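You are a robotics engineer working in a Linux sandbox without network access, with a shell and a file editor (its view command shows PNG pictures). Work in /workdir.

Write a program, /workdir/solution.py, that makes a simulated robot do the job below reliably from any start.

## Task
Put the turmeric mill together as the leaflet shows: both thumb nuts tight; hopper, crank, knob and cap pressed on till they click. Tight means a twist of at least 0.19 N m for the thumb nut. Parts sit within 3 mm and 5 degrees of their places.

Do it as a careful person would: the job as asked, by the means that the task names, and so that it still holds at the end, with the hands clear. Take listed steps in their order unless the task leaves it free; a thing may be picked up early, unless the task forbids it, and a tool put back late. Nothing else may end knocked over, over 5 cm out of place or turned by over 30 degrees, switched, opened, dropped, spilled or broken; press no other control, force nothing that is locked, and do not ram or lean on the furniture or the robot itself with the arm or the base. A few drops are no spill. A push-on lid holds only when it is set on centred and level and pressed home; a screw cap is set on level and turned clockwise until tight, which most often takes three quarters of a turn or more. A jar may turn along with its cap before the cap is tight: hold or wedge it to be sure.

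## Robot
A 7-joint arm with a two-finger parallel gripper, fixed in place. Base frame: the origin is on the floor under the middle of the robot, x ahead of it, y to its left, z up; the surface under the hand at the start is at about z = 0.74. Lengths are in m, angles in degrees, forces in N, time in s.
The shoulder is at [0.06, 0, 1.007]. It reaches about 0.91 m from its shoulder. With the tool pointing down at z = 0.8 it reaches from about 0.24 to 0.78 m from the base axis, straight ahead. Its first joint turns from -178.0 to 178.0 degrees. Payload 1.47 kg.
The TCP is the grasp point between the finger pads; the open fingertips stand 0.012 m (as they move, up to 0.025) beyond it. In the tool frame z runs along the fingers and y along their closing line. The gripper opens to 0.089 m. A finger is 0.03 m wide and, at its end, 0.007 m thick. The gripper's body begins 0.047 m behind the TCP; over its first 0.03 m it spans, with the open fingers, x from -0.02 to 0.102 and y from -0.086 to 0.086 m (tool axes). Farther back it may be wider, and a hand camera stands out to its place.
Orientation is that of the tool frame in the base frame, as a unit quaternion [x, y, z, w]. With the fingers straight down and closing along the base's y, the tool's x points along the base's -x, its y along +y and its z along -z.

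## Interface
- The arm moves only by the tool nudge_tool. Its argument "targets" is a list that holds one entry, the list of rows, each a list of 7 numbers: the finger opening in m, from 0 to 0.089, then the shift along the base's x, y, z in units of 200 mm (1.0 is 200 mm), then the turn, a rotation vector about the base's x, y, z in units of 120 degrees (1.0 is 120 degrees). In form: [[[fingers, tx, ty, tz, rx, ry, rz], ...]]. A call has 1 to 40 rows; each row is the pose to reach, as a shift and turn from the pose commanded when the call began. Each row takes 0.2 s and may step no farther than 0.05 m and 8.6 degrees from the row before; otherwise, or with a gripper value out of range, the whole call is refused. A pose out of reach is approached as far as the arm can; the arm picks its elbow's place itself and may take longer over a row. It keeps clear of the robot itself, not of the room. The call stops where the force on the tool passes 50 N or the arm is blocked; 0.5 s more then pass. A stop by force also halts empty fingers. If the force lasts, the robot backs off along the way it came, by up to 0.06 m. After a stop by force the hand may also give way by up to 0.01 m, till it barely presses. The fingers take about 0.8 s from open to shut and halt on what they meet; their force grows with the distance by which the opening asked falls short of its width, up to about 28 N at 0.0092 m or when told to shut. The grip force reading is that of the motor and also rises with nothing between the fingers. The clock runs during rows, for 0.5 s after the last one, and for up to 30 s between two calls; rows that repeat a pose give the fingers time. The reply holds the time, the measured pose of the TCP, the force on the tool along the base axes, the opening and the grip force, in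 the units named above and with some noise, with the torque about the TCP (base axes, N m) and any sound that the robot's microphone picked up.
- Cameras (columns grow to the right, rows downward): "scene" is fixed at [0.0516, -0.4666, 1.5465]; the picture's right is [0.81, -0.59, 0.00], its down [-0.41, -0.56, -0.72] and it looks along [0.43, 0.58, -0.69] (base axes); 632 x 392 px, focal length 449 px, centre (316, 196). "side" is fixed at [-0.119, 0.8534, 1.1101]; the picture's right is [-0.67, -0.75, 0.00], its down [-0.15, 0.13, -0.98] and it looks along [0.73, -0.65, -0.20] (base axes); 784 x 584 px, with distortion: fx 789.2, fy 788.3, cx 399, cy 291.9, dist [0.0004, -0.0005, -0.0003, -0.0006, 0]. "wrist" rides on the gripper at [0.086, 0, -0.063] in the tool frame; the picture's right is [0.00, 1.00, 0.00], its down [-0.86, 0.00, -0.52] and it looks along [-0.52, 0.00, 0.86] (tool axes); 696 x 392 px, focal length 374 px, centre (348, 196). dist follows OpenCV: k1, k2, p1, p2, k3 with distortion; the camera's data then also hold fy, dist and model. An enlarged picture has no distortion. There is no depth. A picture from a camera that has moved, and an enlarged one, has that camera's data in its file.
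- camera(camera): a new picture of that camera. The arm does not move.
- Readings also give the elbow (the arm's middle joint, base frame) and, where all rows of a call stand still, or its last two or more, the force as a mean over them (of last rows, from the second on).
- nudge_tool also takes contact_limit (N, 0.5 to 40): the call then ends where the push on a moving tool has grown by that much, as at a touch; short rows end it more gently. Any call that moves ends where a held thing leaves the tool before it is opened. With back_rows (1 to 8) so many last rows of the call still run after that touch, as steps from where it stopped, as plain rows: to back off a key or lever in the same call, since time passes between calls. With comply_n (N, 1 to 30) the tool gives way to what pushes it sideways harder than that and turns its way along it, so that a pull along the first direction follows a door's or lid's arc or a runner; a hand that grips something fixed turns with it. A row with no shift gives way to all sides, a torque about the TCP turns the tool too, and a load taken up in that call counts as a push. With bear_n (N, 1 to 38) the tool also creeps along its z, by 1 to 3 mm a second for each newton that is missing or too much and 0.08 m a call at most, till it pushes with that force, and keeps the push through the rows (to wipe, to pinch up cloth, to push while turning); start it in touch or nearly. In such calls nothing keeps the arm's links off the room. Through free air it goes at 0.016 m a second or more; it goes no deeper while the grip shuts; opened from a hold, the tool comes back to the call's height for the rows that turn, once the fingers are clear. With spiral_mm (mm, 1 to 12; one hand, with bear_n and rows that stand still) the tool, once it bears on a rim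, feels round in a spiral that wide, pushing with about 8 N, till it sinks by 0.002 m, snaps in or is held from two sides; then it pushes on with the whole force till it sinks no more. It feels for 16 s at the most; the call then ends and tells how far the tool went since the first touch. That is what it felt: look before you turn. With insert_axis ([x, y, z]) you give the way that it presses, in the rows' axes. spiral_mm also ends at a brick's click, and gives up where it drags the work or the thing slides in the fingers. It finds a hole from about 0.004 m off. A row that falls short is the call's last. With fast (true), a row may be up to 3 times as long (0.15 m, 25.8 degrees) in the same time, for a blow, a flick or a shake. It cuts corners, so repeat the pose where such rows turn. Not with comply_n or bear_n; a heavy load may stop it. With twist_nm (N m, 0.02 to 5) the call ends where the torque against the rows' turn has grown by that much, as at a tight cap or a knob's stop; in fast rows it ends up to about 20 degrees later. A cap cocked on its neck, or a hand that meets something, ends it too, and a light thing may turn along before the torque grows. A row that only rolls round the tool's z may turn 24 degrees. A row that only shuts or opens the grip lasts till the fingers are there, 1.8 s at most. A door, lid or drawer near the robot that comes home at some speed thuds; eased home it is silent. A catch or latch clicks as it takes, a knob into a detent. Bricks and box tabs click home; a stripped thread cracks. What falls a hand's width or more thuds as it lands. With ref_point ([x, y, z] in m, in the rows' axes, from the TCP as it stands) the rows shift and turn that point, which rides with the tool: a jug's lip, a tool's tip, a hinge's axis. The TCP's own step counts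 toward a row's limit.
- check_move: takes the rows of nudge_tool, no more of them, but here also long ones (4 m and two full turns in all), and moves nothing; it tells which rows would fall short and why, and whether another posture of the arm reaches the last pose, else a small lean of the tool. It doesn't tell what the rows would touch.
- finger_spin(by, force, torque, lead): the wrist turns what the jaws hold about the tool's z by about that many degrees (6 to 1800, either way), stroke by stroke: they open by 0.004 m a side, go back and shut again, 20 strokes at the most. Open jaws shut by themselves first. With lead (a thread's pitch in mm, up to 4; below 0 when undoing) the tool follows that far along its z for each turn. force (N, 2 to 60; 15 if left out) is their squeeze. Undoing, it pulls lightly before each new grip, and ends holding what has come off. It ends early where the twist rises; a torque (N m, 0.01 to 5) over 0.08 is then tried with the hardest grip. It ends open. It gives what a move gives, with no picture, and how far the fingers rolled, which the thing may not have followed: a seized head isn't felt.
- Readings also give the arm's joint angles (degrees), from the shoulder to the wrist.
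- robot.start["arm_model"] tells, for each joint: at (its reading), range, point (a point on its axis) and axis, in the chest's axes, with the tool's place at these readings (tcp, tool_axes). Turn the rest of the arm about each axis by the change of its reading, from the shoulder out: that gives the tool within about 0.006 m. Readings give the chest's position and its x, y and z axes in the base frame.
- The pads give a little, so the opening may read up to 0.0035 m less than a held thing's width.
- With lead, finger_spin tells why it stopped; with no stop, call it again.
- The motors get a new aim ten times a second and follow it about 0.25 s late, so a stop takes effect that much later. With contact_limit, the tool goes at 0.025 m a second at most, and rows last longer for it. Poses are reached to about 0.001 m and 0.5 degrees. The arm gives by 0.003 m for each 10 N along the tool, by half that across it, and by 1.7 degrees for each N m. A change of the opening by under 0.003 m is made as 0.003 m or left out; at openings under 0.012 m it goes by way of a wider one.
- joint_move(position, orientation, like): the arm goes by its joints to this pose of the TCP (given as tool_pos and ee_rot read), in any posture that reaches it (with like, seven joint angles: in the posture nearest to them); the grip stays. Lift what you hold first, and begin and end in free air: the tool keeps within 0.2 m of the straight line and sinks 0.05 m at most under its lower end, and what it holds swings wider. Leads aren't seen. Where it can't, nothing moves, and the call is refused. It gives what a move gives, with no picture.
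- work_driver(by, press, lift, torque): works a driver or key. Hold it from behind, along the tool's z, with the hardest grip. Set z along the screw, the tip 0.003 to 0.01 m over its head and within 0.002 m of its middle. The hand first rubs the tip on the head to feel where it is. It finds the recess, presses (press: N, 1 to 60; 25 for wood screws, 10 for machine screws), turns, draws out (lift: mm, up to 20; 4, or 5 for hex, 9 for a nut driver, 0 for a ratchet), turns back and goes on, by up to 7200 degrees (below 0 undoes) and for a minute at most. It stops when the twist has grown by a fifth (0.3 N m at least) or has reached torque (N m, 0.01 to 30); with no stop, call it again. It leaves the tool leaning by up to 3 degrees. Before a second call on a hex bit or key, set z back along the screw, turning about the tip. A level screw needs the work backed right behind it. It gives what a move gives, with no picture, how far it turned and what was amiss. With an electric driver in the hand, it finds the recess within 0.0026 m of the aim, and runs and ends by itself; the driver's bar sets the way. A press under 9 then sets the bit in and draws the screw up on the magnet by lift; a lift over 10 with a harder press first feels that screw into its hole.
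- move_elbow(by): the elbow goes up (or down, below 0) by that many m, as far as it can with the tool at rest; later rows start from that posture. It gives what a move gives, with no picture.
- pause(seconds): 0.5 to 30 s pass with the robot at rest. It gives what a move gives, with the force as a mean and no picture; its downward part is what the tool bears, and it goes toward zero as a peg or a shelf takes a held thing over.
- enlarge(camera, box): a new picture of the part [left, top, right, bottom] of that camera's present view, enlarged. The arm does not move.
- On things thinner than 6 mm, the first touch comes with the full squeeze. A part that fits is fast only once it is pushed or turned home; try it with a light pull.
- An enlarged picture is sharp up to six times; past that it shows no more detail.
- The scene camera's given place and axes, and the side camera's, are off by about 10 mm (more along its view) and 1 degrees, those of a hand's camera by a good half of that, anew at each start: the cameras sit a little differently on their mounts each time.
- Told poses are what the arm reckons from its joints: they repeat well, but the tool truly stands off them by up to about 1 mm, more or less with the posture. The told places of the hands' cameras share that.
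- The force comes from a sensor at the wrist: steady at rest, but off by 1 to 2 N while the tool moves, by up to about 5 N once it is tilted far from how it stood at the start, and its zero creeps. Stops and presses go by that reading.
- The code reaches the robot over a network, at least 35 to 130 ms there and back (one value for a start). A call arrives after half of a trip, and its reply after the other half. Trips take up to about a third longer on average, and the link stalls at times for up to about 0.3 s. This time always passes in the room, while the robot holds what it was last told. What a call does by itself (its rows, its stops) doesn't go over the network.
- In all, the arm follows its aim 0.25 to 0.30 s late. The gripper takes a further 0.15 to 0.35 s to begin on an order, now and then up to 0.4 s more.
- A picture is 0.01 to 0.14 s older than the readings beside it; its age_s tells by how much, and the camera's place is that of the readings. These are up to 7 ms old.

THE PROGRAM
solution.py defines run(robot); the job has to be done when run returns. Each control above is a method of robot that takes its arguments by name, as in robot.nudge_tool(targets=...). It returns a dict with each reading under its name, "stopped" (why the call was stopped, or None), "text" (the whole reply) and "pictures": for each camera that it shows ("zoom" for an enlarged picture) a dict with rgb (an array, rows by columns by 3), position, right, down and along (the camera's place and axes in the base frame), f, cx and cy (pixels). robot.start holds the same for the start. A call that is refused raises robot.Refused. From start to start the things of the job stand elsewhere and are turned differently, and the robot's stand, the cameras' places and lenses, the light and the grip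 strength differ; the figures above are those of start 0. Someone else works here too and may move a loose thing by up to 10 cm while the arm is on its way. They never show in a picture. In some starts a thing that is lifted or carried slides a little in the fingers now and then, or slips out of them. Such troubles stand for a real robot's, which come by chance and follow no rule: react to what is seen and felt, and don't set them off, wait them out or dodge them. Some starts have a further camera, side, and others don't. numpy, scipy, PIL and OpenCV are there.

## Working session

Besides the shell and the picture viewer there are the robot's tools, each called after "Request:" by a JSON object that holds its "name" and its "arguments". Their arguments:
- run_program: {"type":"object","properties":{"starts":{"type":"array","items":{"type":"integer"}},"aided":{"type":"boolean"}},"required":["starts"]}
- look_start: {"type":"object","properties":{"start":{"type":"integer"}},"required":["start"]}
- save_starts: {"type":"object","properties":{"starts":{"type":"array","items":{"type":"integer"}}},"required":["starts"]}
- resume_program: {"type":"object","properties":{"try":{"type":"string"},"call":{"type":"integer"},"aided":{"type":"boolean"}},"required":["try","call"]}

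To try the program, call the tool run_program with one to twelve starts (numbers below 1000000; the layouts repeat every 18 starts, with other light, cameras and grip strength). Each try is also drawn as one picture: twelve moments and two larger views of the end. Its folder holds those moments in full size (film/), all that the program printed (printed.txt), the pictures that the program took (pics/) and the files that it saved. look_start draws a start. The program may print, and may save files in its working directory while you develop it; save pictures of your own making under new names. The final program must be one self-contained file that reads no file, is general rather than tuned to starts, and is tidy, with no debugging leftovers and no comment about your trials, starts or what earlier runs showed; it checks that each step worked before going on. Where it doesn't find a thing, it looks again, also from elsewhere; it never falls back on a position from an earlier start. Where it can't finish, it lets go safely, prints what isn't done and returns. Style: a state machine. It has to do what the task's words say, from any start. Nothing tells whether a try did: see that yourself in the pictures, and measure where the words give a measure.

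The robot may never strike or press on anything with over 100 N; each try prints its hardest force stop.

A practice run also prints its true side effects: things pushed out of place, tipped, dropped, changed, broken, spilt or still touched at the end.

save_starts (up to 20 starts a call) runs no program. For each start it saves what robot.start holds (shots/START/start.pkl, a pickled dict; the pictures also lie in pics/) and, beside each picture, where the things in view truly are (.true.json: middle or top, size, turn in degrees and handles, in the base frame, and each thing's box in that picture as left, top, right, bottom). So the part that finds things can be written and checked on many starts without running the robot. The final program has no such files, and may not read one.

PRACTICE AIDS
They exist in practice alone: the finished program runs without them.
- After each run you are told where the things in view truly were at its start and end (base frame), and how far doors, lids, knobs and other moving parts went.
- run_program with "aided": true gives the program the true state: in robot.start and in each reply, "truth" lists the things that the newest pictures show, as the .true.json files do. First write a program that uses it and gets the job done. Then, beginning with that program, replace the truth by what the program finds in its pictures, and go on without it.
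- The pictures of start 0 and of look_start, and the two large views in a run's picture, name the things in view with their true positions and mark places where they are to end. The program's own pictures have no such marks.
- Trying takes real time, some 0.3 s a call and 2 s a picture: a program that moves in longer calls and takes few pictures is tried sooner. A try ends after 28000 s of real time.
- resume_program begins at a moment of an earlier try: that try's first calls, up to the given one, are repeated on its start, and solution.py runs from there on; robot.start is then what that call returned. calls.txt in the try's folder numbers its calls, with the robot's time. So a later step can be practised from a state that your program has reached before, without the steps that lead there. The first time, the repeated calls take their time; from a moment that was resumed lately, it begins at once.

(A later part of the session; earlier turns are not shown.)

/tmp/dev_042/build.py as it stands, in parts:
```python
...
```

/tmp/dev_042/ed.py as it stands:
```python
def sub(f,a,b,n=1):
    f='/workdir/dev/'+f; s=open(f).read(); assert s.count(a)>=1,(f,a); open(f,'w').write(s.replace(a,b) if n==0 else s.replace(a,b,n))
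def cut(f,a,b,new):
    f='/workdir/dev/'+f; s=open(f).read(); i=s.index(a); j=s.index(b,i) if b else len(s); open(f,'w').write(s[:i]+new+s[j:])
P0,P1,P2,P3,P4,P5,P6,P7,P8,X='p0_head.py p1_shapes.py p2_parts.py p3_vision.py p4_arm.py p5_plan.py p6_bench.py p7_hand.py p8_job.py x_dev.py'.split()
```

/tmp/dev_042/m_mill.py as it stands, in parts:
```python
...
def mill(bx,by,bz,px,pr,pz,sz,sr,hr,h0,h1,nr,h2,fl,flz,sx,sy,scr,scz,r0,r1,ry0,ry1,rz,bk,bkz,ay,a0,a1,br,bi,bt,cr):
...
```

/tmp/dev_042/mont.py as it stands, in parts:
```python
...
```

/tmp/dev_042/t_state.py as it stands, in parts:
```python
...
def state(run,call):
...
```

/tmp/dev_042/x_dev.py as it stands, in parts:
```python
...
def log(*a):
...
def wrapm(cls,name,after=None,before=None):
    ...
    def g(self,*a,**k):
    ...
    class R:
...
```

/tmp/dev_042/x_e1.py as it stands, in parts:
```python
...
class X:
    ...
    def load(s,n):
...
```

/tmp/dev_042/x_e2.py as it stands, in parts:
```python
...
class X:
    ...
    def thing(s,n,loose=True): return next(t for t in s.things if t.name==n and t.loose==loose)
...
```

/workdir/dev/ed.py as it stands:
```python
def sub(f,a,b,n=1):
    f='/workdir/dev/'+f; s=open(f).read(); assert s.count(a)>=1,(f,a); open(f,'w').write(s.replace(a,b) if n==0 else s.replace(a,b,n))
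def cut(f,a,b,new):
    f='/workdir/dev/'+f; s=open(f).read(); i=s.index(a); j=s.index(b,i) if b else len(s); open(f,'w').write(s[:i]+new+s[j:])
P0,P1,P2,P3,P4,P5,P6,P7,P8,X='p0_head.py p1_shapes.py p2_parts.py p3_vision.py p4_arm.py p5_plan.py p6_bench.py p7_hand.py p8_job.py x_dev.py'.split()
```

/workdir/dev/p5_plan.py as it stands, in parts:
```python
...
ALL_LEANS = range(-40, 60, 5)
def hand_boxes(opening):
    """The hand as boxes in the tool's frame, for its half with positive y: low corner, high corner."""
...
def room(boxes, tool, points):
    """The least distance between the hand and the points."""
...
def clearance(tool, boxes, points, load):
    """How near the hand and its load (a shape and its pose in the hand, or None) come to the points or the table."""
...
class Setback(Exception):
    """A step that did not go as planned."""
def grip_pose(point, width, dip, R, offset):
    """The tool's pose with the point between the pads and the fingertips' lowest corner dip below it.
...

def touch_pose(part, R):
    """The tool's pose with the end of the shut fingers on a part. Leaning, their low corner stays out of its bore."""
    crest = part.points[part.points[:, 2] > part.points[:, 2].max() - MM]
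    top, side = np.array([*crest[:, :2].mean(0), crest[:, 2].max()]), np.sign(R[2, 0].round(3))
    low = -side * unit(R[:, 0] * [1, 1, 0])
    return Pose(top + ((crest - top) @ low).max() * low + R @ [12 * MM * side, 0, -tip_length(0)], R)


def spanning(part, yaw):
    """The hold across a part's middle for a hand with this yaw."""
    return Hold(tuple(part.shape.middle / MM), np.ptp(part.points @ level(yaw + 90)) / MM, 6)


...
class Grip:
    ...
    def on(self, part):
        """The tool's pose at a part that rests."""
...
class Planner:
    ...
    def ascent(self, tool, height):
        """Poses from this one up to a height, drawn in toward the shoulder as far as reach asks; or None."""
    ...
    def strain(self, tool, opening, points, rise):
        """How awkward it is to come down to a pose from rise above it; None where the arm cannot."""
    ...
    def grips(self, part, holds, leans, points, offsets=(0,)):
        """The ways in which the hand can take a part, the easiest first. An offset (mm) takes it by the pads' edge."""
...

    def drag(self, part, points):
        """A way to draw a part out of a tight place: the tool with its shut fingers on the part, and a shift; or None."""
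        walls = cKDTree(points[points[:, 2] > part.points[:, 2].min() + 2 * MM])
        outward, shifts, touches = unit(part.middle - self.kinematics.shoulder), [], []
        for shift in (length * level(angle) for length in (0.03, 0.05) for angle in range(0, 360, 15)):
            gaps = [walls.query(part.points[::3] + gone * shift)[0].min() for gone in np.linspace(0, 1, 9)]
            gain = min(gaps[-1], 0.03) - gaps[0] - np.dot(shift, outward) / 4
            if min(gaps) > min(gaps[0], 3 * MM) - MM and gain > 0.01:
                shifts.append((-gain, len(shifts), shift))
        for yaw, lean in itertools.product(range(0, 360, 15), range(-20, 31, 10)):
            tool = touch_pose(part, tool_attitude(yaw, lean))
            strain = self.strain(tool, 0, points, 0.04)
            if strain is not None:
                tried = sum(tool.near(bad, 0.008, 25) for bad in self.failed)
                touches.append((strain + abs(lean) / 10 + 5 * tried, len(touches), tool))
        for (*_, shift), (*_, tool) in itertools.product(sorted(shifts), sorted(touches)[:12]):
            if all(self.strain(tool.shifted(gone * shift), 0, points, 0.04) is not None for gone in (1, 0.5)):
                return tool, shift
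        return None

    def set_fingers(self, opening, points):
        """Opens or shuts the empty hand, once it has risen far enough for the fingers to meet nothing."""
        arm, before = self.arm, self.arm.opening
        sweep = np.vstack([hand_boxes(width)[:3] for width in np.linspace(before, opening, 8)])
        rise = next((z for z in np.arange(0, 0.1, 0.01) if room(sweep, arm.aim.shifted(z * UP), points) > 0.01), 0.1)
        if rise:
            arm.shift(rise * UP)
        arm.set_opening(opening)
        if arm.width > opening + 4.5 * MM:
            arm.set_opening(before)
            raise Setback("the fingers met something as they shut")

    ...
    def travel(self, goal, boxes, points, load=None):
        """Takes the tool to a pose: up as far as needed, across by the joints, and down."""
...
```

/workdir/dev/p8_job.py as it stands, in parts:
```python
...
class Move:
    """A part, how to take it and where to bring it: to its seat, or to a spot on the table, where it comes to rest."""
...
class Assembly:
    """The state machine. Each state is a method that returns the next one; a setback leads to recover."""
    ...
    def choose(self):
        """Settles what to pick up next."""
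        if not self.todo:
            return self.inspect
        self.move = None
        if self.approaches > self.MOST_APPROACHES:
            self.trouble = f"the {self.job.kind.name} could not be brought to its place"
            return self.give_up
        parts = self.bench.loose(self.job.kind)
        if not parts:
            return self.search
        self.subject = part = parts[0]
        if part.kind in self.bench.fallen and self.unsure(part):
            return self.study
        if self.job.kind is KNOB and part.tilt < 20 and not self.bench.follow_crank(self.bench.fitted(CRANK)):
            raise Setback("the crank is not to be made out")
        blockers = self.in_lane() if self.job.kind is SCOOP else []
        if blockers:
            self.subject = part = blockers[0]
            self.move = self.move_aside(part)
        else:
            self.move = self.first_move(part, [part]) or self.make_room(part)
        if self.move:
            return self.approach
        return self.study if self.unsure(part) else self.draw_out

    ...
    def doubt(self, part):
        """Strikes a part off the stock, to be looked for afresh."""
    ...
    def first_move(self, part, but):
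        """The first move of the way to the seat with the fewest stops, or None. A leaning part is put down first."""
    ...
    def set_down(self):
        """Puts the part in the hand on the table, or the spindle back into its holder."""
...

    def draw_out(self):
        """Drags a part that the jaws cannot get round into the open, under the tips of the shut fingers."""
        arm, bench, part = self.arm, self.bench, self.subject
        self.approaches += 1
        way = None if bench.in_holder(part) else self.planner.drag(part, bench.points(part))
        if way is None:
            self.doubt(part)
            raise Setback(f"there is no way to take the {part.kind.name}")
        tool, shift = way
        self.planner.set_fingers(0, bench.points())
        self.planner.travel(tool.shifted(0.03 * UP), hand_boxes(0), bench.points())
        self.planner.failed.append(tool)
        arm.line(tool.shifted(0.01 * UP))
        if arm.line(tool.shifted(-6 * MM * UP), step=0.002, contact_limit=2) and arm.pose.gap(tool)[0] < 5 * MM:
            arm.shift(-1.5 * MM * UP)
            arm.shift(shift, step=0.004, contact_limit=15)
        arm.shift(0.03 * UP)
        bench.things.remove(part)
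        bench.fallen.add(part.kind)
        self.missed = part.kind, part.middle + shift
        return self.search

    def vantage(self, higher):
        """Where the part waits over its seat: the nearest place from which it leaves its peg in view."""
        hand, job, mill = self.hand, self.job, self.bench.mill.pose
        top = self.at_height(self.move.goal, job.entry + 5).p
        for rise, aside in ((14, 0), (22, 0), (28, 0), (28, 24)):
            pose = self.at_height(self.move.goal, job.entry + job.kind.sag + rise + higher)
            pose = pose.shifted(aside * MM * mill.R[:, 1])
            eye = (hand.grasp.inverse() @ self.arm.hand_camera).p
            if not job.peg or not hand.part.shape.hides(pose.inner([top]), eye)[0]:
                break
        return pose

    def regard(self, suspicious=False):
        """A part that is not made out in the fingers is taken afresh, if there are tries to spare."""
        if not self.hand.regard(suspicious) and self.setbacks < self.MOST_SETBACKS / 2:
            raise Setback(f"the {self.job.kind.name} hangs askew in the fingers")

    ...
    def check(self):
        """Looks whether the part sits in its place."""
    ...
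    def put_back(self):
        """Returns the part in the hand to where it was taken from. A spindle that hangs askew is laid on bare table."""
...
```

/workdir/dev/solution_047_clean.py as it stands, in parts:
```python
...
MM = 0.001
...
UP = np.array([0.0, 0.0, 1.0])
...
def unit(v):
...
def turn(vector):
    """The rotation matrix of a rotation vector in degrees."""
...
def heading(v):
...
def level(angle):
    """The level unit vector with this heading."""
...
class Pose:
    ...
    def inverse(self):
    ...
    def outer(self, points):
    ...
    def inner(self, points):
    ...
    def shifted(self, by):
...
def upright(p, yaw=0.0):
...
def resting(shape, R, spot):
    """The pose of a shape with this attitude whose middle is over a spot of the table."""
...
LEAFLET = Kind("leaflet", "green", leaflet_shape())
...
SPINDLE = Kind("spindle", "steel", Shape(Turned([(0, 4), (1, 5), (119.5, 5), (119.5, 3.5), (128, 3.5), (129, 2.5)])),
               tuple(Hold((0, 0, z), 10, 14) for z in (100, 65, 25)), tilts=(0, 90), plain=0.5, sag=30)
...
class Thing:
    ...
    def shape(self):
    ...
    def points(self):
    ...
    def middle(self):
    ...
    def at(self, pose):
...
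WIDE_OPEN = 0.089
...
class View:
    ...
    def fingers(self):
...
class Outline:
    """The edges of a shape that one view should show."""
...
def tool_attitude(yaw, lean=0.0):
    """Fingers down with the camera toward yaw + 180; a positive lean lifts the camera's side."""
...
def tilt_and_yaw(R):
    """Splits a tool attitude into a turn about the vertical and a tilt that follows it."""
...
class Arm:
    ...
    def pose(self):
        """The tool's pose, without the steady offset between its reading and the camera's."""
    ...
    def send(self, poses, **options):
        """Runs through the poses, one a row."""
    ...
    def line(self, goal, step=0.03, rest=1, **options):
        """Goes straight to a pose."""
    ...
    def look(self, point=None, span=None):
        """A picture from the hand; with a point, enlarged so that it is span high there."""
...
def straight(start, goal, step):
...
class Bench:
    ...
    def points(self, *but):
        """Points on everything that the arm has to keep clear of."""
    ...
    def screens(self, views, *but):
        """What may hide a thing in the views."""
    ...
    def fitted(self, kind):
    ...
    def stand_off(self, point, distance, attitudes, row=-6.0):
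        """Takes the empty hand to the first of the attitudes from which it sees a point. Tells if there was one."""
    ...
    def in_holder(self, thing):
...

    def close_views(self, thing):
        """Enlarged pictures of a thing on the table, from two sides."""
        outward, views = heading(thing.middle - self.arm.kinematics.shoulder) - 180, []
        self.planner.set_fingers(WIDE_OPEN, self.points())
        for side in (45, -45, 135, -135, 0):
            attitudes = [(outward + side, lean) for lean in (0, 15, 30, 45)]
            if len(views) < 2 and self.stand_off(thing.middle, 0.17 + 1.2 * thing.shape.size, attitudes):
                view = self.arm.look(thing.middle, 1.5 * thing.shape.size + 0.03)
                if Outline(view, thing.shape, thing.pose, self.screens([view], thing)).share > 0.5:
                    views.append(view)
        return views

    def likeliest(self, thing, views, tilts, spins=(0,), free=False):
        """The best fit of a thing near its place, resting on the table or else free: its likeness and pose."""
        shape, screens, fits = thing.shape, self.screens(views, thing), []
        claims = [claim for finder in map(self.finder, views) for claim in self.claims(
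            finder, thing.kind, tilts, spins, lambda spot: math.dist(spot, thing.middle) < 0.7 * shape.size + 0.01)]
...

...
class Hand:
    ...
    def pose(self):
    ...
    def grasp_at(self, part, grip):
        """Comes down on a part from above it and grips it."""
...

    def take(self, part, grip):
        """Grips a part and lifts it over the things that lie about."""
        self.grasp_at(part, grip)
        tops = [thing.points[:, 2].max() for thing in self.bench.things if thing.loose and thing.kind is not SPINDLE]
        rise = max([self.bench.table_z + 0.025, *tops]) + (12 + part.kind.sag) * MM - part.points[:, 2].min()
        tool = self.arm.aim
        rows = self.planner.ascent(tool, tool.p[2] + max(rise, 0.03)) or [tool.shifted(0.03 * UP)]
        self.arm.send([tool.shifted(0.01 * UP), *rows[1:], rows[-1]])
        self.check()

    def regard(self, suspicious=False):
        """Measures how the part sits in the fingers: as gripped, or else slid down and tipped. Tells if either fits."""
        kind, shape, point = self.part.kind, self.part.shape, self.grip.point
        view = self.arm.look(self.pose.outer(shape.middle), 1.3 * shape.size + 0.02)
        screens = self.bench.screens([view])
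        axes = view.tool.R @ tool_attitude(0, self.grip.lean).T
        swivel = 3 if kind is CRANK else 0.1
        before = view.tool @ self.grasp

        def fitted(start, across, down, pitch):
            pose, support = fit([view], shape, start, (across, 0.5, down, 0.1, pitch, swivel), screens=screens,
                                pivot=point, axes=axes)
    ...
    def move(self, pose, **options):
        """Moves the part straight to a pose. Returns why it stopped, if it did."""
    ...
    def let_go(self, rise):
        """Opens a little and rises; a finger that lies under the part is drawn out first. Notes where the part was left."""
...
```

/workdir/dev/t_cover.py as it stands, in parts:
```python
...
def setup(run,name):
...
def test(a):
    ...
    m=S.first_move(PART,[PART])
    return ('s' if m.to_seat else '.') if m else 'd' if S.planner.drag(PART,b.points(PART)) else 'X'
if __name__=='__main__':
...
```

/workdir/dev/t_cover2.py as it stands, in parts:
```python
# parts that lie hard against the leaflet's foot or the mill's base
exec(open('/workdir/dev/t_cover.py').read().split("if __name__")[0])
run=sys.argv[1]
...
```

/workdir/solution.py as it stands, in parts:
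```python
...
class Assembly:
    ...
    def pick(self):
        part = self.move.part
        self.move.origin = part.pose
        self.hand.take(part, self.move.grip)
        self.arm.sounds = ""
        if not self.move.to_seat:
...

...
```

```bash
cd /workdir && python3 - <<'E'
exec(open('/workdir/dev/ed.py').read())
cut(P5,'def touch_pose(part, R):','def spanning(','')
cut(P5,'    def drag(self, part, points):','    def set_fingers(','''    def pusher(self, part, shift, points):
        """The pose behind a part from which the shut fingers can push it by this shift, or None."""
        heights = part.points[:, 2].min() + 6 * MM, part.points[:, 2].max() - MM
        crowd = np.vstack([points, part.points])
        for z, lean, side in itertools.product(heights, sorted(ALL_LEANS[::2], key=abs), (90, 270, 0, 180)):
            tool = grip_pose(np.array([*part.middle[:2], z]), 0, 3 * MM, tool_attitude(heading(shift) + side, lean), 0)
            while room(hand_boxes(0), tool, part.points) < 3 * MM:
                tool = tool.shifted(-1.5 * MM * unit(shift))
            if not any(tool.near(bad, 0.008, 25) for bad in self.failed) and all(
                    self.strain(tool.shifted(gone * shift), 0, near, 0.04) is not None
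                    for gone, near in ((0, crowd), (1, points), (0.5, points))):
                return tool
        return None

    def push(self, part, points):
        """A way to push a part to where the jaws can take it: the pose to start from and the shift; or None."""
        walls = cKDTree(points[points[:, 2] > part.points[:, 2].min() + 2 * MM])
        for shift in (length * level(angle) for length in (0.03, 0.06) for angle in range(0, 360, 15)):
            stages = [part.at(part.pose.shifted(gone * (shift - 3 * MM * unit(shift)))) for gone in np.linspace(0, 1, 9)]
            gaps = [walls.query(stage.points[::3])[0].min() for stage in stages]
            tool = self.pusher(part, shift, points) if min(gaps) > min(gaps[0], 3 * MM) - MM else None
            if tool and self.grips(stages[-1], part.kind.holds, ALL_LEANS[::2], points):
                return tool, shift
        return None

''')
cut(P8,'    def draw_out(self):','    def vantage(','''    def push_out(self):
        """Pushes a part that the jaws cannot get round into the open, with the shut fingers."""
        arm, bench, part = self.arm, self.bench, self.subject
        self.approaches += 1
        way = None if bench.in_holder(part) else self.planner.push(part, bench.points(part))
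        if way is None:
            self.doubt(part)
            raise Setback(f"there is no way to take the {part.kind.name}")
        tool, shift = way
        self.planner.set_fingers(0, bench.points())
        self.planner.travel(tool.shifted(0.04 * UP), hand_boxes(0), bench.points())
        self.planner.failed.append(tool)
        if not arm.line(tool, step=0.005, contact_limit=4):
            arm.shift(shift, step=0.004, contact_limit=4)
        arm.shift(0.04 * UP)
        bench.things.remove(part)
        bench.fallen.add(part.kind)
        self.missed = part.kind, part.middle + shift
        return self.search

''')
sub(P8,'self.draw_out','self.push_out',0)
s=open('/workdir/dev/t_cover.py').read().replace("S.planner.drag(","S.planner.push(")
open('/workdir/dev/t_cover.py','w').write(s)
E
export OMP_NUM_THREADS=1 OPENBLAS_NUM_THREADS=1; timeout 570 python3 dev/t_cover2.py 048_start78 auger:0 bush:0 thumb_nut:0 fineness_ring:0 cap:90 knob:90
```

```text
048_start78 auger           0 L:........ B:...... S:...... F:..XX.. X 2 46 s
048_start78 bush            0 L:ssssss.s B:.XXXX. S:...... F:..dd.. X 4 65 s
048_start78 thumb nut       0 L:...s.s.. B:dXXX.. S:...... F:..dd.. X 3 61 s
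048_start78 fineness ring   0 L:ssssss.. B:dXXXd. S:...... F:.dddd. X 3 78 s
048_start78 cap            90 L:......d. B:dXXXXd S:...... F:..XX.. X 6 87 s
048_start78 knob           90 L:........ B:.XXXd. S:...... F:..dd.. X 3 84 s
```

```bash
cd /workdir && python3 - <<'E'
exec(open('/workdir/dev/ed.py').read())
sub(P5,'for length in (0.03, 0.06) for angle in range(0, 360, 15)):\n            stages','for length in (0.025, 0.05) for angle in range(0, 360, 15)):\n            stages')
E
cat > dev/x_corner.py <<'E'

# harness: the part is set down near a tight place, shoved into it, and then has to be recovered
def corners(s):
    b=s.bench; M=b.mill.pose; r=np.ptp(s.hand.part.points[:,0])/2
    out=[('F+',M.outer([.075,-.056-r,0]),M.outer([.025,-.051-r,0])),('F-',M.outer([-.075,-.056-r,0]),M.outer([-.025,-.051-r,0])),
         ('B+',M.outer([.105,.056+r,0]),M.outer([.04,.051+r,0]))]
    L=b.fitted(LEAFLET).pose; L=upright(L.p,L.yaw); g=np.sign(L.inner(M.p)[0])
    return out+[('L',L.outer([g*.19,-.045,0]),L.outer([g*.194,-.002-r,0]))]
_lower=Assembly.lower_in
def corner(s):
    n=LAST['n']=LAST.get('n',-1)+1; C=corners(s); part=s.hand.part; b=s.bench; arm=s.arm
    if n: print('OK',s.setbacks,s.approaches,end='; ')
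    s.setbacks=s.approaches=0; s.planner.failed=[]
    if n>=len(C): s.put_back(); s.set_down(); return None
    tag,a,z=C[n]; a[2]=z[2]=b.table_z; pts=b.points()
    goals=[(s.planner.strain(upright(a,y)@s.move.grip.tool,s.move.grip.opening,pts,.06),y) for y in range(0,360,15)]
    goals=[g for g in goals if g[0] is not None]
    if not goals: print(tag,'no set-down',end='; '); return s.lower_in
    goal=upright(a,min(goals)[1]); s.move=Move(part,s.move.grip,goal,goal,s.move.origin); s.set_down()
    shift=(z-a)+3*MM*unit(z-a); tool=s.planner.pusher(part,shift,b.points(part))
    if tool:
        s.planner.set_fingers(0,b.points()); s.planner.travel(tool.shifted(.04*UP),hand_boxes(0),b.points()); arm.line(tool,step=.005,contact_limit=4)
        arm.shift(shift,step=.004,contact_limit=4); arm.shift(.04*UP)
    log('CORNER',tag,bool(tool)); print(tag,'in' if tool else 'not shoved',end=' ')
    b.things.remove(part); b.fallen.add(part.kind); s.missed=part.kind,z
    return s.search
Assembly.lower_in=corner
def _p(s,r,c,part,pts):
    M=A[0].bench.mill.pose; log('PUSH',M.inner(part.middle)/MM,r and (M.R.T@r[1]/MM,tilt_and_yaw(r[0].R),(r[0].p[2]-.74)/MM)); print('P' if r else 'noP',end=' ')
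wrapm(Planner,'push',_p)
_print=print
def print(*a,**k):
    if a and a[0]!='!': _print(*a,**k)
E
export OMP_NUM_THREADS=1 OPENBLAS_NUM_THREADS=1; timeout 300 python3 dev/t_cover2.py 048_start78 auger:0 bush:0 cap:90; grep -E "== pick (auger|bush|thumb nut|fineness|cap)" runs/048_start78/log.txt | cut -c1-60; python3 -c "
import pickle;print(sorted(pickle.load(open('/workdir/runs/048_start78/state.pkl','rb'))['states']))"
```

```text
048_start78 auger           0 L:........ B:...... S:...... F:..dd.. X 0 44 s
048_start78 bush            0 L:ssssss.s B:.XXXX. S:...... F:..dd.. X 4 67 s
048_start78 cap            90 L:......d. B:dXXXXd S:...... F:..dd.. X 4 89 s
== pick auger #204 t 321.9 [0.726, 0.165, 0.74] tilt 0 lean 
== pick bush #300 t 473.4 [0.705, -0.146, 0.74] tilt 0 lean 
== pick bush #349 t 556.8 [0.614, 0.03, 0.761] tilt 135 lean
== pick bush #379 t 616.1 [0.605, 0.029, 0.74] tilt 0 lean 5
== pick bush #407 t 662.4 [0.605, 0.029, 0.758] tilt 180 lea
== pick bush #439 t 708.9 [0.596, 0.028, 0.758] tilt 180 lea
== pick bush #462 t 752.2 [0.513, 0.134, 0.748] tilt 69 lean
== pick bush #484 t 785.8 [0.506, 0.146, 0.74] tilt 0 lean 0
== pick thumb nut #505 t 819.8 [0.77, -0.24, 0.74] tilt 0 le
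== pick thumb nut #519 t 839.8 [0.894, -0.223, 0.74] tilt 0 
== pick thumb nut #534 t 861.8 [0.586, -0.268, 0.74] tilt 0 
== pick thumb nut #559 t 1044.2 [0.543, -0.129, 0.74] tilt 0
== pick thumb nut #583 t 1080.0 [0.57, -0.081, 0.74] tilt 0 
== pick fineness ring #606 t 1271.6 [0.681, -0.436, 0.74] ti
== pick cap #663 t 1355.4 [0.427, -0.163, 0.74] tilt 0 lean 
[37, 52, 59, 79, 94, 111, 118, 140, 161, 183, 204, 225, 239, 278, 300, 341, 349, 368, 379, 396, 407, 427, 439, 454, 462, 476, 484, 505, 519, 534, 559, 575, 583, 606, 627, 663, 700, 714, 759]
```

```bash
cd /workdir && grep -E "== pick (auger|bush|thumb nut|fineness|cap)" runs/046_start60/log.txt | cut -c1-40 | tr '\n' ';'; N=$(grep -m1 "== pick auger" runs/046_start60/log.txt | sed -E 's/.*#([0-9]+).*/\1/'); echo $N; python3 dev/build.py dev/x_dev.py dev/x_corner.py --resume runs/046_start60 $N && python3 -m py_compile solution.py
```

```text
== pick auger #158 t 251.4 [0.727, 0.164;== pick bush #251 t 399.3 [0.706, -0.148;== pick thumb nut #272 t 433.5 [0.77, -0;== pick thumb nut #286 t 453.7 [0.893, -;== pick thumb nut #301 t 475.5 [0.586, -;== pick thumb nut #325 t 654.8 [0.543, -;== pick fineness ring #348 t 848.9 [0.68;== pick cap #407 t 935.6 [0.429, -0.164,;158
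state of call 158 todo 10
```

Request:
{"name": "resume_program", "arguments": {"try": "runs/046_start60", "call": 158}}

```text
start 60: the program ran to its end; ended at 992 s after 400 calls; force stops 1, the hardest at 50 N; side effects: none; picture: runs/053_start60/film.png
truly, at the start (base frame, m): catch scoop middle [0.456, 0.073, 0.757], turned 59.0 degrees; six-sided ring burr middle [0.629, 0.327, 0.757], turned -42.0 degrees; mill spindle middle [0.644, 0.194, 0.808], turned -97.0 degrees; brass spacer middle [0.703, 0.277, 0.746], turned -159.0 degrees; cone burr middle [0.574, 0.432, 0.753], turned -135.0 degrees; feed auger middle [0.728, 0.164, 0.75], turned -99.0 degrees; bearing bridge middle [0.517, -0.065, 0.745], turned -81.0 degrees; flanged bush middle [0.707, -0.147, 0.749], turned -80.0 degrees; fineness ring middle [0.683, -0.437, 0.745], turned -76.0 degrees; brass hopper middle [0.881, -0.098, 0.762], turned -23.0 degrees; thumb nut middle [0.769, -0.238, 0.747], turned 152.0 degrees; thumb nut middle [0.893, -0.223, 0.747], turned 53.0 degrees; mill crank middle [0.633, -0.145, 0.752], turned 81.0 degrees; crank knob middle [0.71, -0.32, 0.753], turned -29.0 degrees; red spindle cap middle [0.429, -0.164, 0.747], turned -123.0 degrees
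truly, at the end (base frame, m): 
F+ in P OK 1 8; F- in P OK 1 10; B+ in OK 0 4; L in OK 1 6;
```

```bash
cd /workdir && python3 dev/build.py dev/x_dev.py dev/x_corner.py --resume runs/046_start60 251 && python3 -m py_compile solution.py
```

```text
state of call 251 todo 7
```

Request:
{"name": "resume_program", "arguments": {"try": "runs/046_start60", "call": 251}}

```text
start 60: the program ran to its end; ended at 570 s after 154 calls; force stops 0; side effects: none; picture: runs/054_start60/film.png
truly, at the start (base frame, m): catch scoop middle [0.456, 0.073, 0.757], turned 59.0 degrees; six-sided ring burr middle [0.629, 0.327, 0.757], turned -42.0 degrees; mill spindle middle [0.644, 0.194, 0.808], turned -97.0 degrees; brass spacer middle [0.703, 0.277, 0.746], turned -159.0 degrees; cone burr middle [0.574, 0.432, 0.753], turned -135.0 degrees; feed auger middle [0.728, 0.164, 0.75], turned -99.0 degrees; bearing bridge middle [0.517, -0.065, 0.745], turned -81.0 degrees; flanged bush middle [0.707, -0.147, 0.749], turned -80.0 degrees; fineness ring middle [0.683, -0.437, 0.745], turned -76.0 degrees; brass hopper middle [0.881, -0.098, 0.762], turned -23.0 degrees; thumb nut middle [0.769, -0.238, 0.747], turned 152.0 degrees; thumb nut middle [0.893, -0.223, 0.747], turned 53.0 degrees; mill crank middle [0.633, -0.145, 0.752], turned 81.0 degrees; crank knob middle [0.71, -0.32, 0.753], turned -29.0 degrees; red spindle cap middle [0.429, -0.164, 0.747], turned -123.0 degrees
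truly, at the end (base frame, m): catch scoop middle [0.647, 0.025, 0.767], turned -90.0 degrees; six-sided ring burr middle [0.668, 0.025, 0.819], turned -29.0 degrees; mill spindle middle [0.668, 0.025, 0.861], turned -21.0 degrees; cone burr middle [0.668, 0.026, 0.833], turned -89.0 degrees; feed auger middle [0.668, 0.025, 0.857], turned -64.0 degrees; bearing bridge middle [0.668, 0.025, 0.879], turned 90.0 degrees; flanged bush middle [0.732, -0.015, 0.749], turned -63.0 degrees; fineness ring middle [0.683, -0.437, 0.745], turned -76.0 degrees; brass hopper middle [0.668, 0.025, 0.842], turned 97.0 degrees; thumb nut middle [0.769, -0.238, 0.747], turned 152.0 degrees; thumb nut middle [0.893, -0.223, 0.747], turned 53.0 degrees; mill crank middle [0.633, -0.145, 0.752], turned 81.0 degrees; crank knob middle [0.71, -0.32, 0.753], turned -29.0 degrees; red spindle cap middle [0.429, -0.164, 0.747], turned -123.0 degrees; spindle holder middle [0.644, 0.194, 0.755], turned -97.0 degrees; mill leaflet middle [0.871, 0.295, 0.873], turned -87.0 degrees
F+ no set-down; OK 0 0; F- no set-down; OK 0 0; B+ in Stopped: the bush could not be brought to its place. Not done: bush, thumb nut, thumb nut, fineness ring, crank, cap, knob.
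```

```bash
cd /workdir && cp dev/solution_047_clean.py solution.py; for d in runs/053_* runs/054_*; do echo $d; grep -E "CORNER|PUSH|== pick|!!|study .* tilt|Error" $d/log.txt | cut -c1-170; done
```

```text
runs/053_start60
== pick auger #159 t 251.4 [0.727, 0.164, 0.74] tilt 0 lean 0 cost 1.24 seat
CORNER F+ True
  study auger #194 [0.608, -0.0, 0.75] tilt 0 -> 0  0.65 s004
PUSH [ 24.78 -59.53  10.  ] (array([-24.99999885,   0.00758751,   0.        ]), (array([ -0., -40.,   0.]), 180.0), np.float64(31.6152657870985))
  study auger #243 [0.61, 0.023, 0.751] tilt 90 -> 90  0.21 s006
== pick auger #243 t 418.4 [0.609, 0.032, 0.751] tilt 90 lean 40 cost 14.59 [0.51 0.13 0.75]
!! recover the arm was stopped on its way (stopped in row 4: the held thing left the tool; the commanded pose is now the measured one) #254 435.2 [ -6.3 -61.6 112.9]
  study auger #268 [0.59, 0.073, 0.751] tilt 90 -> 90  0.25 s009
== pick auger #268 t 454.8 [0.598, 0.068, 0.751] tilt 90 lean -35 cost 5.3 [0.51 0.12 0.74]
  study auger #291 [0.518, 0.126, 0.75] tilt 0 -> 0  0.37 s012
== pick auger #291 t 498.2 [0.518, 0.126, 0.74] tilt 0 lean 0 cost 0.4 seat
CORNER F- True
  study auger #326 [0.605, 0.05, 0.75] tilt 0 -> 0  0.67 s016
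PUSH [-25.16 -62.57  10.  ] (array([24.14618075, -6.4778048 ,  0.        ]), (array([-12.94095226, -48.29629131,   0.        ]), 165.0), np.float64(30.47407515544698))
  study auger #350 [0.6, 0.029, 0.75] tilt 90 -> 0  0.56 s018
== pick auger #350 t 626.2 [0.6, 0.029, 0.74] tilt 0 lean 40 cost 7.66 [0.51 0.12 0.74]
!! recover the auger slipped out of the fingers #360 643.3 [ -4.9 -66.7  57.2]
  study auger #374 [0.566, 0.066, 0.751] tilt 90 -> 90  0.23 s021
== pick auger #374 t 662.3 [0.558, 0.072, 0.751] tilt 90 lean 0 cost 1.42 [0.51 0.13 0.75]
  study auger #395 [0.515, 0.122, 0.751] tilt 90 -> 90  0.22 s024
== pick auger #395 t 702.6 [0.52, 0.113, 0.751] tilt 90 lean -35 cost 4.21 [0.51 0.12 0.74]
  study auger #417 [0.515, 0.124, 0.75] tilt 0 -> 0  0.33 s027
== pick auger #417 t 741.1 [0.515, 0.124, 0.74] tilt 0 lean 0 cost 0.4 seat
CORNER B+ True
  study auger #448 [0.729, -0.015, 0.75] tilt 0 -> 0  0.45 s031
== pick auger #448 t 796.9 [0.729, -0.015, 0.74] tilt 0 lean 0 cost 1.96 [0.51 0.12 0.74]
  study auger #470 [0.514, 0.122, 0.75] tilt 0 -> 0  0.37 s034
== pick auger #470 t 836.0 [0.514, 0.122, 0.74] tilt 0 lean 0 cost 0.4 seat
CORNER L True
  study auger #504 [0.783, 0.094, 0.75] tilt 90 -> 0  0.53 s038
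== pick auger #504 t 896.5 [0.783, 0.094, 0.74] tilt 0 lean -5 cost 4.24 [0.53 0.18 0.74]
!! recover the fingers met something beside the auger #512 917.9 [-71.4 107.9   9.3]
  study auger #522 [0.783, 0.094, 0.75] tilt 0 -> 0  0.51 s040
== pick auger #522 t 932.3 [0.783, 0.094, 0.74] tilt 0 lean 20 cost 5.19 [0.53 0.18 0.74]
  study auger #544 [0.527, 0.179, 0.75] tilt 0 -> 0  0.37 s043
== pick auger #544 t 971.9 [0.527, 0.179, 0.74] tilt 0 lean 0 cost 0.44 seat
runs/054_start60
== pick bush #252 t 399.4 [0.706, -0.148, 0.74] tilt 0 lean 0 cost 0.41 seat
CORNER B+ True
  study bush #280 [0.731, -0.016, 0.749] tilt 0 -> 0  0.0 s004
  study bush #285 [0.731, -0.016, 0.749] tilt 0 -> 0  0.0 s006
  study bush #290 [0.732, -0.016, 0.749] tilt 0 -> 0  0.0 s008
  study bush #295 [0.732, -0.016, 0.749] tilt 0 -> 0  0.0 s010
  study bush #300 [0.731, -0.016, 0.749] tilt 0 -> 0  0.0 s012
  study bush #305 [0.732, -0.016, 0.749] tilt 0 -> 0  0.0 s014
  study bush #310 [0.732, -0.016, 0.749] tilt 0 -> 0  0.0 s016
  study bush #315 [0.731, -0.016, 0.749] tilt 0 -> 0  0.0 s018
  study bush #320 [0.732, -0.016, 0.749] tilt 0 -> 0  0.0 s020
  study bush #325 [0.731, -0.016, 0.749] tilt 0 -> 0  0.0 s022
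  study bush #330 [0.732, -0.016, 0.749] tilt 0 -> 0  0.0 s024
  study bush #335 [0.731, -0.016, 0.749] tilt 0 -> 0  0.0 s026
  study bush #340 [0.732, -0.016, 0.749] tilt 0 -> 0  0.0 s028
  study bush #345 [0.731, -0.016, 0.749] tilt 0 -> 0  0.0 s030
  study bush #350 [0.731, -0.016, 0.749] tilt 0 -> 0  0.0 s032
  study bush #355 [0.732, -0.016, 0.749] tilt 0 -> 0  0.0 s034
  study bush #360 [0.732, -0.016, 0.749] tilt 0 -> 0  0.0 s036
  study bush #365 [0.732, -0.016, 0.749] tilt 0 -> 0  0.0 s038
  study bush #370 [0.732, -0.016, 0.749] tilt 0 -> 0  0.0 s040
  study bush #375 [0.732, -0.016, 0.749] tilt 0 -> 0  0.0 s042
  study bush #380 [0.731, -0.016, 0.749] tilt 0 -> 0  0.0 s044
  study bush #385 [0.732, -0.016, 0.749] tilt 0 -> 0  0.0 s046
  study bush #390 [0.732, -0.016, 0.749] tilt 0 -> 0  0.0 s048
  study bush #395 [0.732, -0.016, 0.749] tilt 0 -> 0  0.0 s050
  study bush #400 [0.732, -0.016, 0.749] tilt 0 -> 0  0.0 s052
!! give_up the bush could not be brought to its place #404 567.6 [ 39.4  47.4 265.1]
```

```bash
cd /workdir && cmp solution.py dev/solution_047_clean.py && echo clean; grep -n -B6 -A3 -E "passed|50 N|blocked|force on the tool (went|rose|pass)" runs/053_start60/log.txt | cut -c1-190 | head -40; echo ...; sed -n '/== pick auger #243/,/!! recover/p;/== pick auger #350/,/!! recover/p;/== pick auger #504/,/!! recover/p' runs/053_start60/log.txt | cut -c1-170; sed -n '/CORNER B/,+8p' runs/054_start60/log.txt | cut -c1-150; python3 dev/mont.py /tmp/m.png 3 0.6 0 runs/054_start60/s003*.jpg runs/054_start60/s004*.jpg runs/053_start60/s018*.jpg
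```

```text
clean
17-  search  #201 t 356.1
18-  stock + auger(0.61,0.02,T90)0.49 -  s005
19-  study auger #243 [0.61, 0.023, 0.751] tilt 90 -> 90  0.21 s006
20-== pick auger #243 t 418.4 [0.609, 0.032, 0.751] tilt 90 lean 40 cost 14.59 [0.51 0.13 0.75]
21-  found [ 2.26 -0.45  0.  ] [-0.   0.  -6.1] 0.74 s007
22-   #251 nudge_ 5 t 429.9 [  2.7 -47.   14.6] F [ 0.4  0.5 -0.3] w 36.3  
23:   #253 nudge_ t 432.9 [ -6.8 -59.8  36. ] F [ 0.8  0.7 -0.4] w 19.6 stopped in row 4: the force on the tool passed its limit at  
24-  set_down auger #253 t 432.9
25-  route 18 23 z 179 cpu 0.86
26-   #254 nudge_ t 435.2 [ -6.3 -61.6 112.9] F [ 1.   0.7 -0.2] w 8.9 stopped in row 4: the held thing left the tool; the commande 
...
== pick auger #243 t 418.4 [0.609, 0.032, 0.751] tilt 90 lean 40 cost 14.59 [0.51 0.13 0.75]
  found [ 2.26 -0.45  0.  ] [-0.   0.  -6.1] 0.74 s007
   #251 nudge_ 5 t 429.9 [  2.7 -47.   14.6] F [ 0.4  0.5 -0.3] w 36.3  
   #253 nudge_ t 432.9 [ -6.8 -59.8  36. ] F [ 0.8  0.7 -0.4] w 19.6 stopped in row 4: the force on the tool passed its limit at  
  set_down auger #253 t 432.9
  route 18 23 z 179 cpu 0.86
   #254 nudge_ t 435.2 [ -6.3 -61.6 112.9] F [ 1.   0.7 -0.2] w 8.9 stopped in row 4: the held thing left the tool; the commande 
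!! recover the arm was stopped on its way (stopped in row 4: the held thing left the tool; the commanded pose is now the measured one) #254 435.2 [ -6.3 -61.6 112.9]
== pick auger #350 t 626.2 [0.6, 0.029, 0.74] tilt 0 lean 40 cost 7.66 [0.51 0.12 0.74]
  found [0.05 0.16 0.02] [0. 0. 0.] 0.73 s019
   #358 nudge_ 5 t 640.5 [ -1.8 -58.   14.2] F [ 0.7  0.9 -0.3] w 37.4  
   #360 nudge_ t 643.3 [ -4.9 -66.7  57.2] F [ 0.7  0.9 -0.7] w 8.9 stopped in row 4: the held thing left the tool; the commande 
!! recover the auger slipped out of the fingers #360 643.3 [ -4.9 -66.7  57.2]
== pick auger #504 t 896.5 [0.783, 0.094, 0.74] tilt 0 lean -5 cost 4.24 [0.53 0.18 0.74]
  found [-0.05  0.28  0.03] [0. 0. 0.] 0.67 s039
   #512 nudge_ 5 t 917.9 [-71.4 107.9   9.3] F [0.2 0.7 0.5] w 37.4 stopped in row 4: the force on the tool changed by as much a 
!! recover the fingers met something beside the auger #512 917.9 [-71.4 107.9   9.3]
CORNER B+ True
  search bush #273 t 435.1
  stock + bush(0.73,-0.02)0.82 -  s003
  study bush #280 [0.731, -0.016, 0.749] tilt 0 -> 0  0.0 s004
  search  #280 t 445.6
  stock + bush(0.73,-0.02)0.83 -  s005
  study bush #285 [0.731, -0.016, 0.749] tilt 0 -> 0  0.0 s006
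  search  #285 t 450.6
  stock + bush(0.73,-0.02)0.82 -  s007
```

View /tmp/m.png

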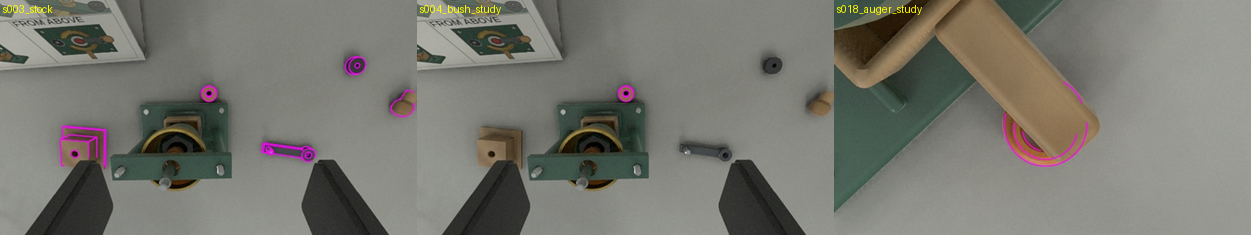

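```bash
cd /workdir && python3 - <<'E'
exec(open('/workdir/dev/ed.py').read())
cut(P6,'    def close_views(self, thing):','    def likeliest(','''    def close_views(self, thing):
        """Enlarged pictures of a thing on the table, from two sides and from as near as there is room."""
        outward, views = heading(thing.middle - self.arm.kinematics.shoulder) - 180, {}
        self.planner.set_fingers(WIDE_OPEN, self.points())
        for distance, side in itertools.product((0.17, 0.25, 0.33), (45, -45, 135, -135, 0)):
            attitudes = [(outward + side, lean) for lean in (0, 15, 30, 45)]
            if len(views) < 2 and side not in views and self.stand_off(thing.middle, distance + 1.2 * thing.shape.size,
                                                                       attitudes):
                view = self.arm.look(thing.middle, 1.5 * thing.shape.size + 0.03)
                if Outline(view, thing.shape, thing.pose, self.screens([view], thing)).share > 0.5:
                    views[side] = view
        return list(views.values())

''')
sub(P5,'''    def pusher(self, part, shift, points):''','''    def way_out(self, part, points):
        """The least level shift that brings the part in the fingers out from under what hangs low over it."""
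        tool, boxes, top = self.arm.aim, hand_boxes(self.arm.width), part.points[:, 2].max()
        roof = cKDTree(points[(points[:, 2] > top - 2 * MM) & (points[:, 2] < top + 0.06), :2])
        if roof.query(part.points[:, :2])[0].min() < 2 * MM:
            load = part.shape, tool.inverse() @ part.pose
            margin = min(clearance(tool, boxes, points, load), 0) - MM
            for shift in (length * level(angle) for length in (0.01, 0.02, 0.03, 0.04) for angle in range(0, 360, 15)):
                stages = [tool.shifted(step) for step in (shift / 3, 2 * shift / 3, shift, shift + 0.02 * UP)]
                if roof.query((part.points + shift)[:, :2])[0].min() > 5 * MM and all(
                        clearance(stage, boxes, points, load) > margin for stage in stages):
                    return shift
        return np.zeros(3)

    def pusher(self, part, shift, points):''')
cut(P7,'    def take(self, part, grip):','    def regard(','''    def take(self, part, grip):
        """Grips a part and lifts it over the things that lie about; warily if it may be caught under something."""
        self.grasp_at(part, grip)
        arm, start = self.arm, self.arm.aim
        tops = [thing.points[:, 2].max() for thing in self.bench.things if thing.loose and thing.kind is not SPINDLE]
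        rise = max([self.bench.table_z + 0.025, *tops]) + (12 + part.kind.sag) * MM - part.points[:, 2].min()
        tool = start.shifted(self.planner.way_out(part, self.bench.points()))
        rows = self.planner.ascent(tool, tool.p[2] + max(rise, 0.03)) or [tool.shifted(0.03 * UP)]
        rows = [tool.shifted(0.01 * UP), *rows[1:], rows[-1]]
        if part.studied or not tool.near(start, MM, 1):
            stopped = arm.send([*straight(start, tool, 0.005), *rows], contact_limit=10)
        else:
            stopped = arm.send(rows)
        self.check()
        if stopped:
            arm.line(start, step=0.005, contact_limit=10)
            self.let_go(0.03)
            self.planner.failed.append(start)
            raise Setback(f"the {part.kind.name} is caught under something")

''')
E
cat > dev/t_out.py <<'E'
exec(open('/workdir/dev/t_cover.py').read().split("if __name__")[0])
for name,tilt in (('auger',0),('auger',90),('bush',0),('cap',90),('thumb nut',0)):
  S,PART=setup('048_start78',name); b=S.bench; M=b.mill.pose
  for x,y in ((0,-.062),(.004,-.07),(-.003,-.08),(.0,-.1)):
    PART.pose=resting(PART.shape,turn([0,0,20])@turn([0,tilt,0]),M.outer([x,y,0])); m=S.first_move(PART,[PART])
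    if not m: print(name,tilt,x,y,'no grip'); continue
    S.arm.aim=m.grip.on(PART); S.arm.reading=dict(S.arm.reading,grip_width=m.grip.width)
    print(name,tilt,x,y,'lean',m.grip.lean,(M.R.T@S.planner.way_out(PART,b.points(PART))/MM).round())
E
OMP_NUM_THREADS=1 timeout 500 python3 dev/t_out.py | tr '\n' ';'
```

```text
auger 0 0 -0.062 lean 40 [ -0. -30.   0.];auger 0 0.004 -0.07 lean 0 [-10. -17.   0.];auger 0 -0.003 -0.08 lean 0 [-7. -7.  0.];auger 0 0.0 -0.1 lean 0 [0. 0. 0.];auger 90 0 -0.062 lean -25 [ -0. -30.   0.];auger 90 0.004 -0.07 lean -35 [ -0. -20.   0.];auger 90 -0.003 -0.08 lean 0 [ -3. -10.   0.];auger 90 0.0 -0.1 lean 0 [0. 0. 0.];bush 0 0 -0.062 lean 50 [ -0. -30.   0.];bush 0 0.004 -0.07 lean 40 [ -0. -20.   0.];bush 0 -0.003 -0.08 lean 40 [-5. -9.  0.];bush 0 0.0 -0.1 lean 0 [0. 0. 0.];cap 90 0 -0.062 lean -25 [ -0. -30.   0.];cap 90 0.004 -0.07 lean -25 [ -5. -19.   0.];cap 90 -0.003 -0.08 lean 50 [-7. -7.  0.];cap 90 0.0 -0.1 lean -5 [0. 0. 0.];thumb nut 0 0 -0.062 lean 50 [ -0. -30.   0.];thumb nut 0 0.004 -0.07 lean 50 [ -0. -20.   0.];thumb nut 0 -0.003 -0.08 lean 40 [ -3. -10.   0.];thumb nut 0 0.0 -0.1 lean 0 [0. 0. 0.];
```

```bash
cd /workdir && python3 - <<'E'
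exec(open('/workdir/dev/ed.py').read())
sub(P7,'''    def take(self, part, grip):
        """Grips a part and lifts it over the things that lie about; warily if it may be caught under something."""
        self.grasp_at(part, grip)
        arm, start = self.arm, self.arm.aim
''','''    def lift(self, aside):
        """Draws the part aside and lifts it over the things that lie about; warily if it may be caught under one."""
        arm, part, start = self.arm, self.part, self.arm.aim
''')
sub(P7,'''        tool = start.shifted(self.planner.way_out(part, self.bench.points()))
''','''        tool = start.shifted(aside)
''')
sub(P7,"if part.studied or not tool.near(start, MM, 1):","if part.studied or aside.any():")
sub(P8,'''        self.move.origin = part.pose
        self.hand.take(part, self.move.grip)
''','''        self.hand.grasp_at(part, self.move.grip)
        aside = self.planner.way_out(part, self.bench.points())
        self.move.origin = part.pose.shifted(aside)
        self.hand.lift(aside)
''')
s=open('/workdir/dev/x_corner.py').read().replace("M.outer([.075,-.056-r,0])","M.outer([.085,-.075-r,0])").replace("M.outer([-.075,-.056-r,0])","M.outer([-.085,-.075-r,0])")
open('/workdir/dev/x_corner.py','w').write(s)
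E
grep -n "\.take(" dev/*.py; python3 dev/build.py dev/x_dev.py dev/x_corner.py --resume runs/046_start60 251 && python3 -m py_compile solution.py
```

```text
dev/lib0.py:12:        s.r=robot; s.last=robot.start; s.take(robot.start); s.p=s.mp.copy(); s.R=s.mR.copy(); s.g=min(0.089,robot.start['grip_width'])
dev/lib0.py:17:        r=s.r.nudge_tool(targets=[[[float(x) for x in row] for row in rows]],**kw); s.take(r)
dev/solution_047_clean.py:2132:        self.hand.take(part, self.move.grip)
state of call 251 todo 7
```

Request:
{"name": "resume_program", "arguments": {"try": "runs/046_start60", "call": 251}}

```text
start 60: the program ran to its end; ended at 1048 s after 354 calls; force stops 0; side effects: none; picture: runs/055_start60/film.png
truly, at the start (base frame, m): catch scoop middle [0.456, 0.073, 0.757], turned 59.0 degrees; six-sided ring burr middle [0.629, 0.327, 0.757], turned -42.0 degrees; mill spindle middle [0.644, 0.194, 0.808], turned -97.0 degrees; brass spacer middle [0.703, 0.277, 0.746], turned -159.0 degrees; cone burr middle [0.574, 0.432, 0.753], turned -135.0 degrees; feed auger middle [0.728, 0.164, 0.75], turned -99.0 degrees; bearing bridge middle [0.517, -0.065, 0.745], turned -81.0 degrees; flanged bush middle [0.707, -0.147, 0.749], turned -80.0 degrees; fineness ring middle [0.683, -0.437, 0.745], turned -76.0 degrees; brass hopper middle [0.881, -0.098, 0.762], turned -23.0 degrees; thumb nut middle [0.769, -0.238, 0.747], turned 152.0 degrees; thumb nut middle [0.893, -0.223, 0.747], turned 53.0 degrees; mill crank middle [0.633, -0.145, 0.752], turned 81.0 degrees; crank knob middle [0.71, -0.32, 0.753], turned -29.0 degrees; red spindle cap middle [0.429, -0.164, 0.747], turned -123.0 degrees
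truly, at the end (base frame, m): catch scoop middle [0.648, 0.025, 0.771], turned -90.0 degrees; mill spindle middle [0.668, 0.025, 0.861], turned -21.0 degrees; feed auger middle [0.668, 0.025, 0.857], turned -64.0 degrees; bearing bridge middle [0.668, 0.025, 0.879], turned 90.0 degrees; flanged bush middle [0.55, -0.103, 0.749], turned -153.0 degrees; fineness ring middle [0.683, -0.437, 0.745], turned -76.0 degrees; brass hopper middle [0.668, 0.025, 0.842], turned 97.0 degrees; thumb nut middle [0.769, -0.238, 0.747], turned 152.0 degrees; thumb nut middle [0.893, -0.223, 0.747], turned 53.0 degrees; mill crank middle [0.633, -0.145, 0.752], turned 81.0 degrees; crank knob middle [0.71, -0.32, 0.753], turned -29.0 degrees; red spindle cap middle [0.429, -0.164, 0.747], turned -123.0 degrees; spindle holder middle [0.644, 0.194, 0.755], turned -97.0 degrees; lemon scent wick middle [0.588, -0.5, 0.758], turned -90.0 degrees
F+ in P OK 0 6; F- in P OK 4 14; B+ in OK 0 4; L no set-down; OK 0 0;
```

```bash
cd /workdir && python3 dev/build.py dev/x_dev.py dev/x_corner.py --resume runs/046_start60 158 && python3 -m py_compile solution.py
```

```text
state of call 158 todo 10
```

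Request:
{"name": "resume_program", "arguments": {"try": "runs/046_start60", "call": 158}}

```text
start 60: the program ran to its end; ended at 825 s after 308 calls; force stops 0; side effects: none; picture: runs/056_start60/film.png
truly, at the start (base frame, m): catch scoop middle [0.456, 0.073, 0.757], turned 59.0 degrees; six-sided ring burr middle [0.629, 0.327, 0.757], turned -42.0 degrees; mill spindle middle [0.644, 0.194, 0.808], turned -97.0 degrees; brass spacer middle [0.703, 0.277, 0.746], turned -159.0 degrees; cone burr middle [0.574, 0.432, 0.753], turned -135.0 degrees; feed auger middle [0.728, 0.164, 0.75], turned -99.0 degrees; bearing bridge middle [0.517, -0.065, 0.745], turned -81.0 degrees; flanged bush middle [0.707, -0.147, 0.749], turned -80.0 degrees; fineness ring middle [0.683, -0.437, 0.745], turned -76.0 degrees; brass hopper middle [0.881, -0.098, 0.762], turned -23.0 degrees; thumb nut middle [0.769, -0.238, 0.747], turned 152.0 degrees; thumb nut middle [0.893, -0.223, 0.747], turned 53.0 degrees; mill crank middle [0.633, -0.145, 0.752], turned 81.0 degrees; crank knob middle [0.71, -0.32, 0.753], turned -29.0 degrees; red spindle cap middle [0.429, -0.164, 0.747], turned -123.0 degrees
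truly, at the end (base frame, m): catch scoop middle [0.642, 0.026, 0.767], turned -90.0 degrees; six-sided ring burr middle [0.668, 0.025, 0.819], turned -29.0 degrees; mill spindle middle [0.668, 0.025, 0.86], turned -21.0 degrees; cone burr middle [0.668, 0.026, 0.833], turned -89.0 degrees; feed auger middle [0.74, 0.1, 0.75], turned 151.0 degrees; bearing bridge middle [0.521, -0.097, 0.745], turned -90.0 degrees; flanged bush middle [0.707, -0.147, 0.749], turned -80.0 degrees; fineness ring middle [0.683, -0.437, 0.745], turned -76.0 degrees; brass hopper middle [0.881, -0.098, 0.762], turned -23.0 degrees; thumb nut middle [0.769, -0.238, 0.747], turned 152.0 degrees; thumb nut middle [0.893, -0.223, 0.747], turned 53.0 degrees; mill crank middle [0.633, -0.145, 0.752], turned 81.0 degrees; crank knob middle [0.71, -0.32, 0.753], turned -29.0 degrees; red spindle cap middle [0.429, -0.164, 0.747], turned -123.0 degrees; spindle holder middle [0.644, 0.194, 0.755], turned -97.0 degrees; mill leaflet middle [0.871, 0.295, 0.873], turned -87.0 degrees
F+ in P OK 0 6; F- in P OK 0 6; B+ in OK 0 4; L not shoved OK 0 2;
```

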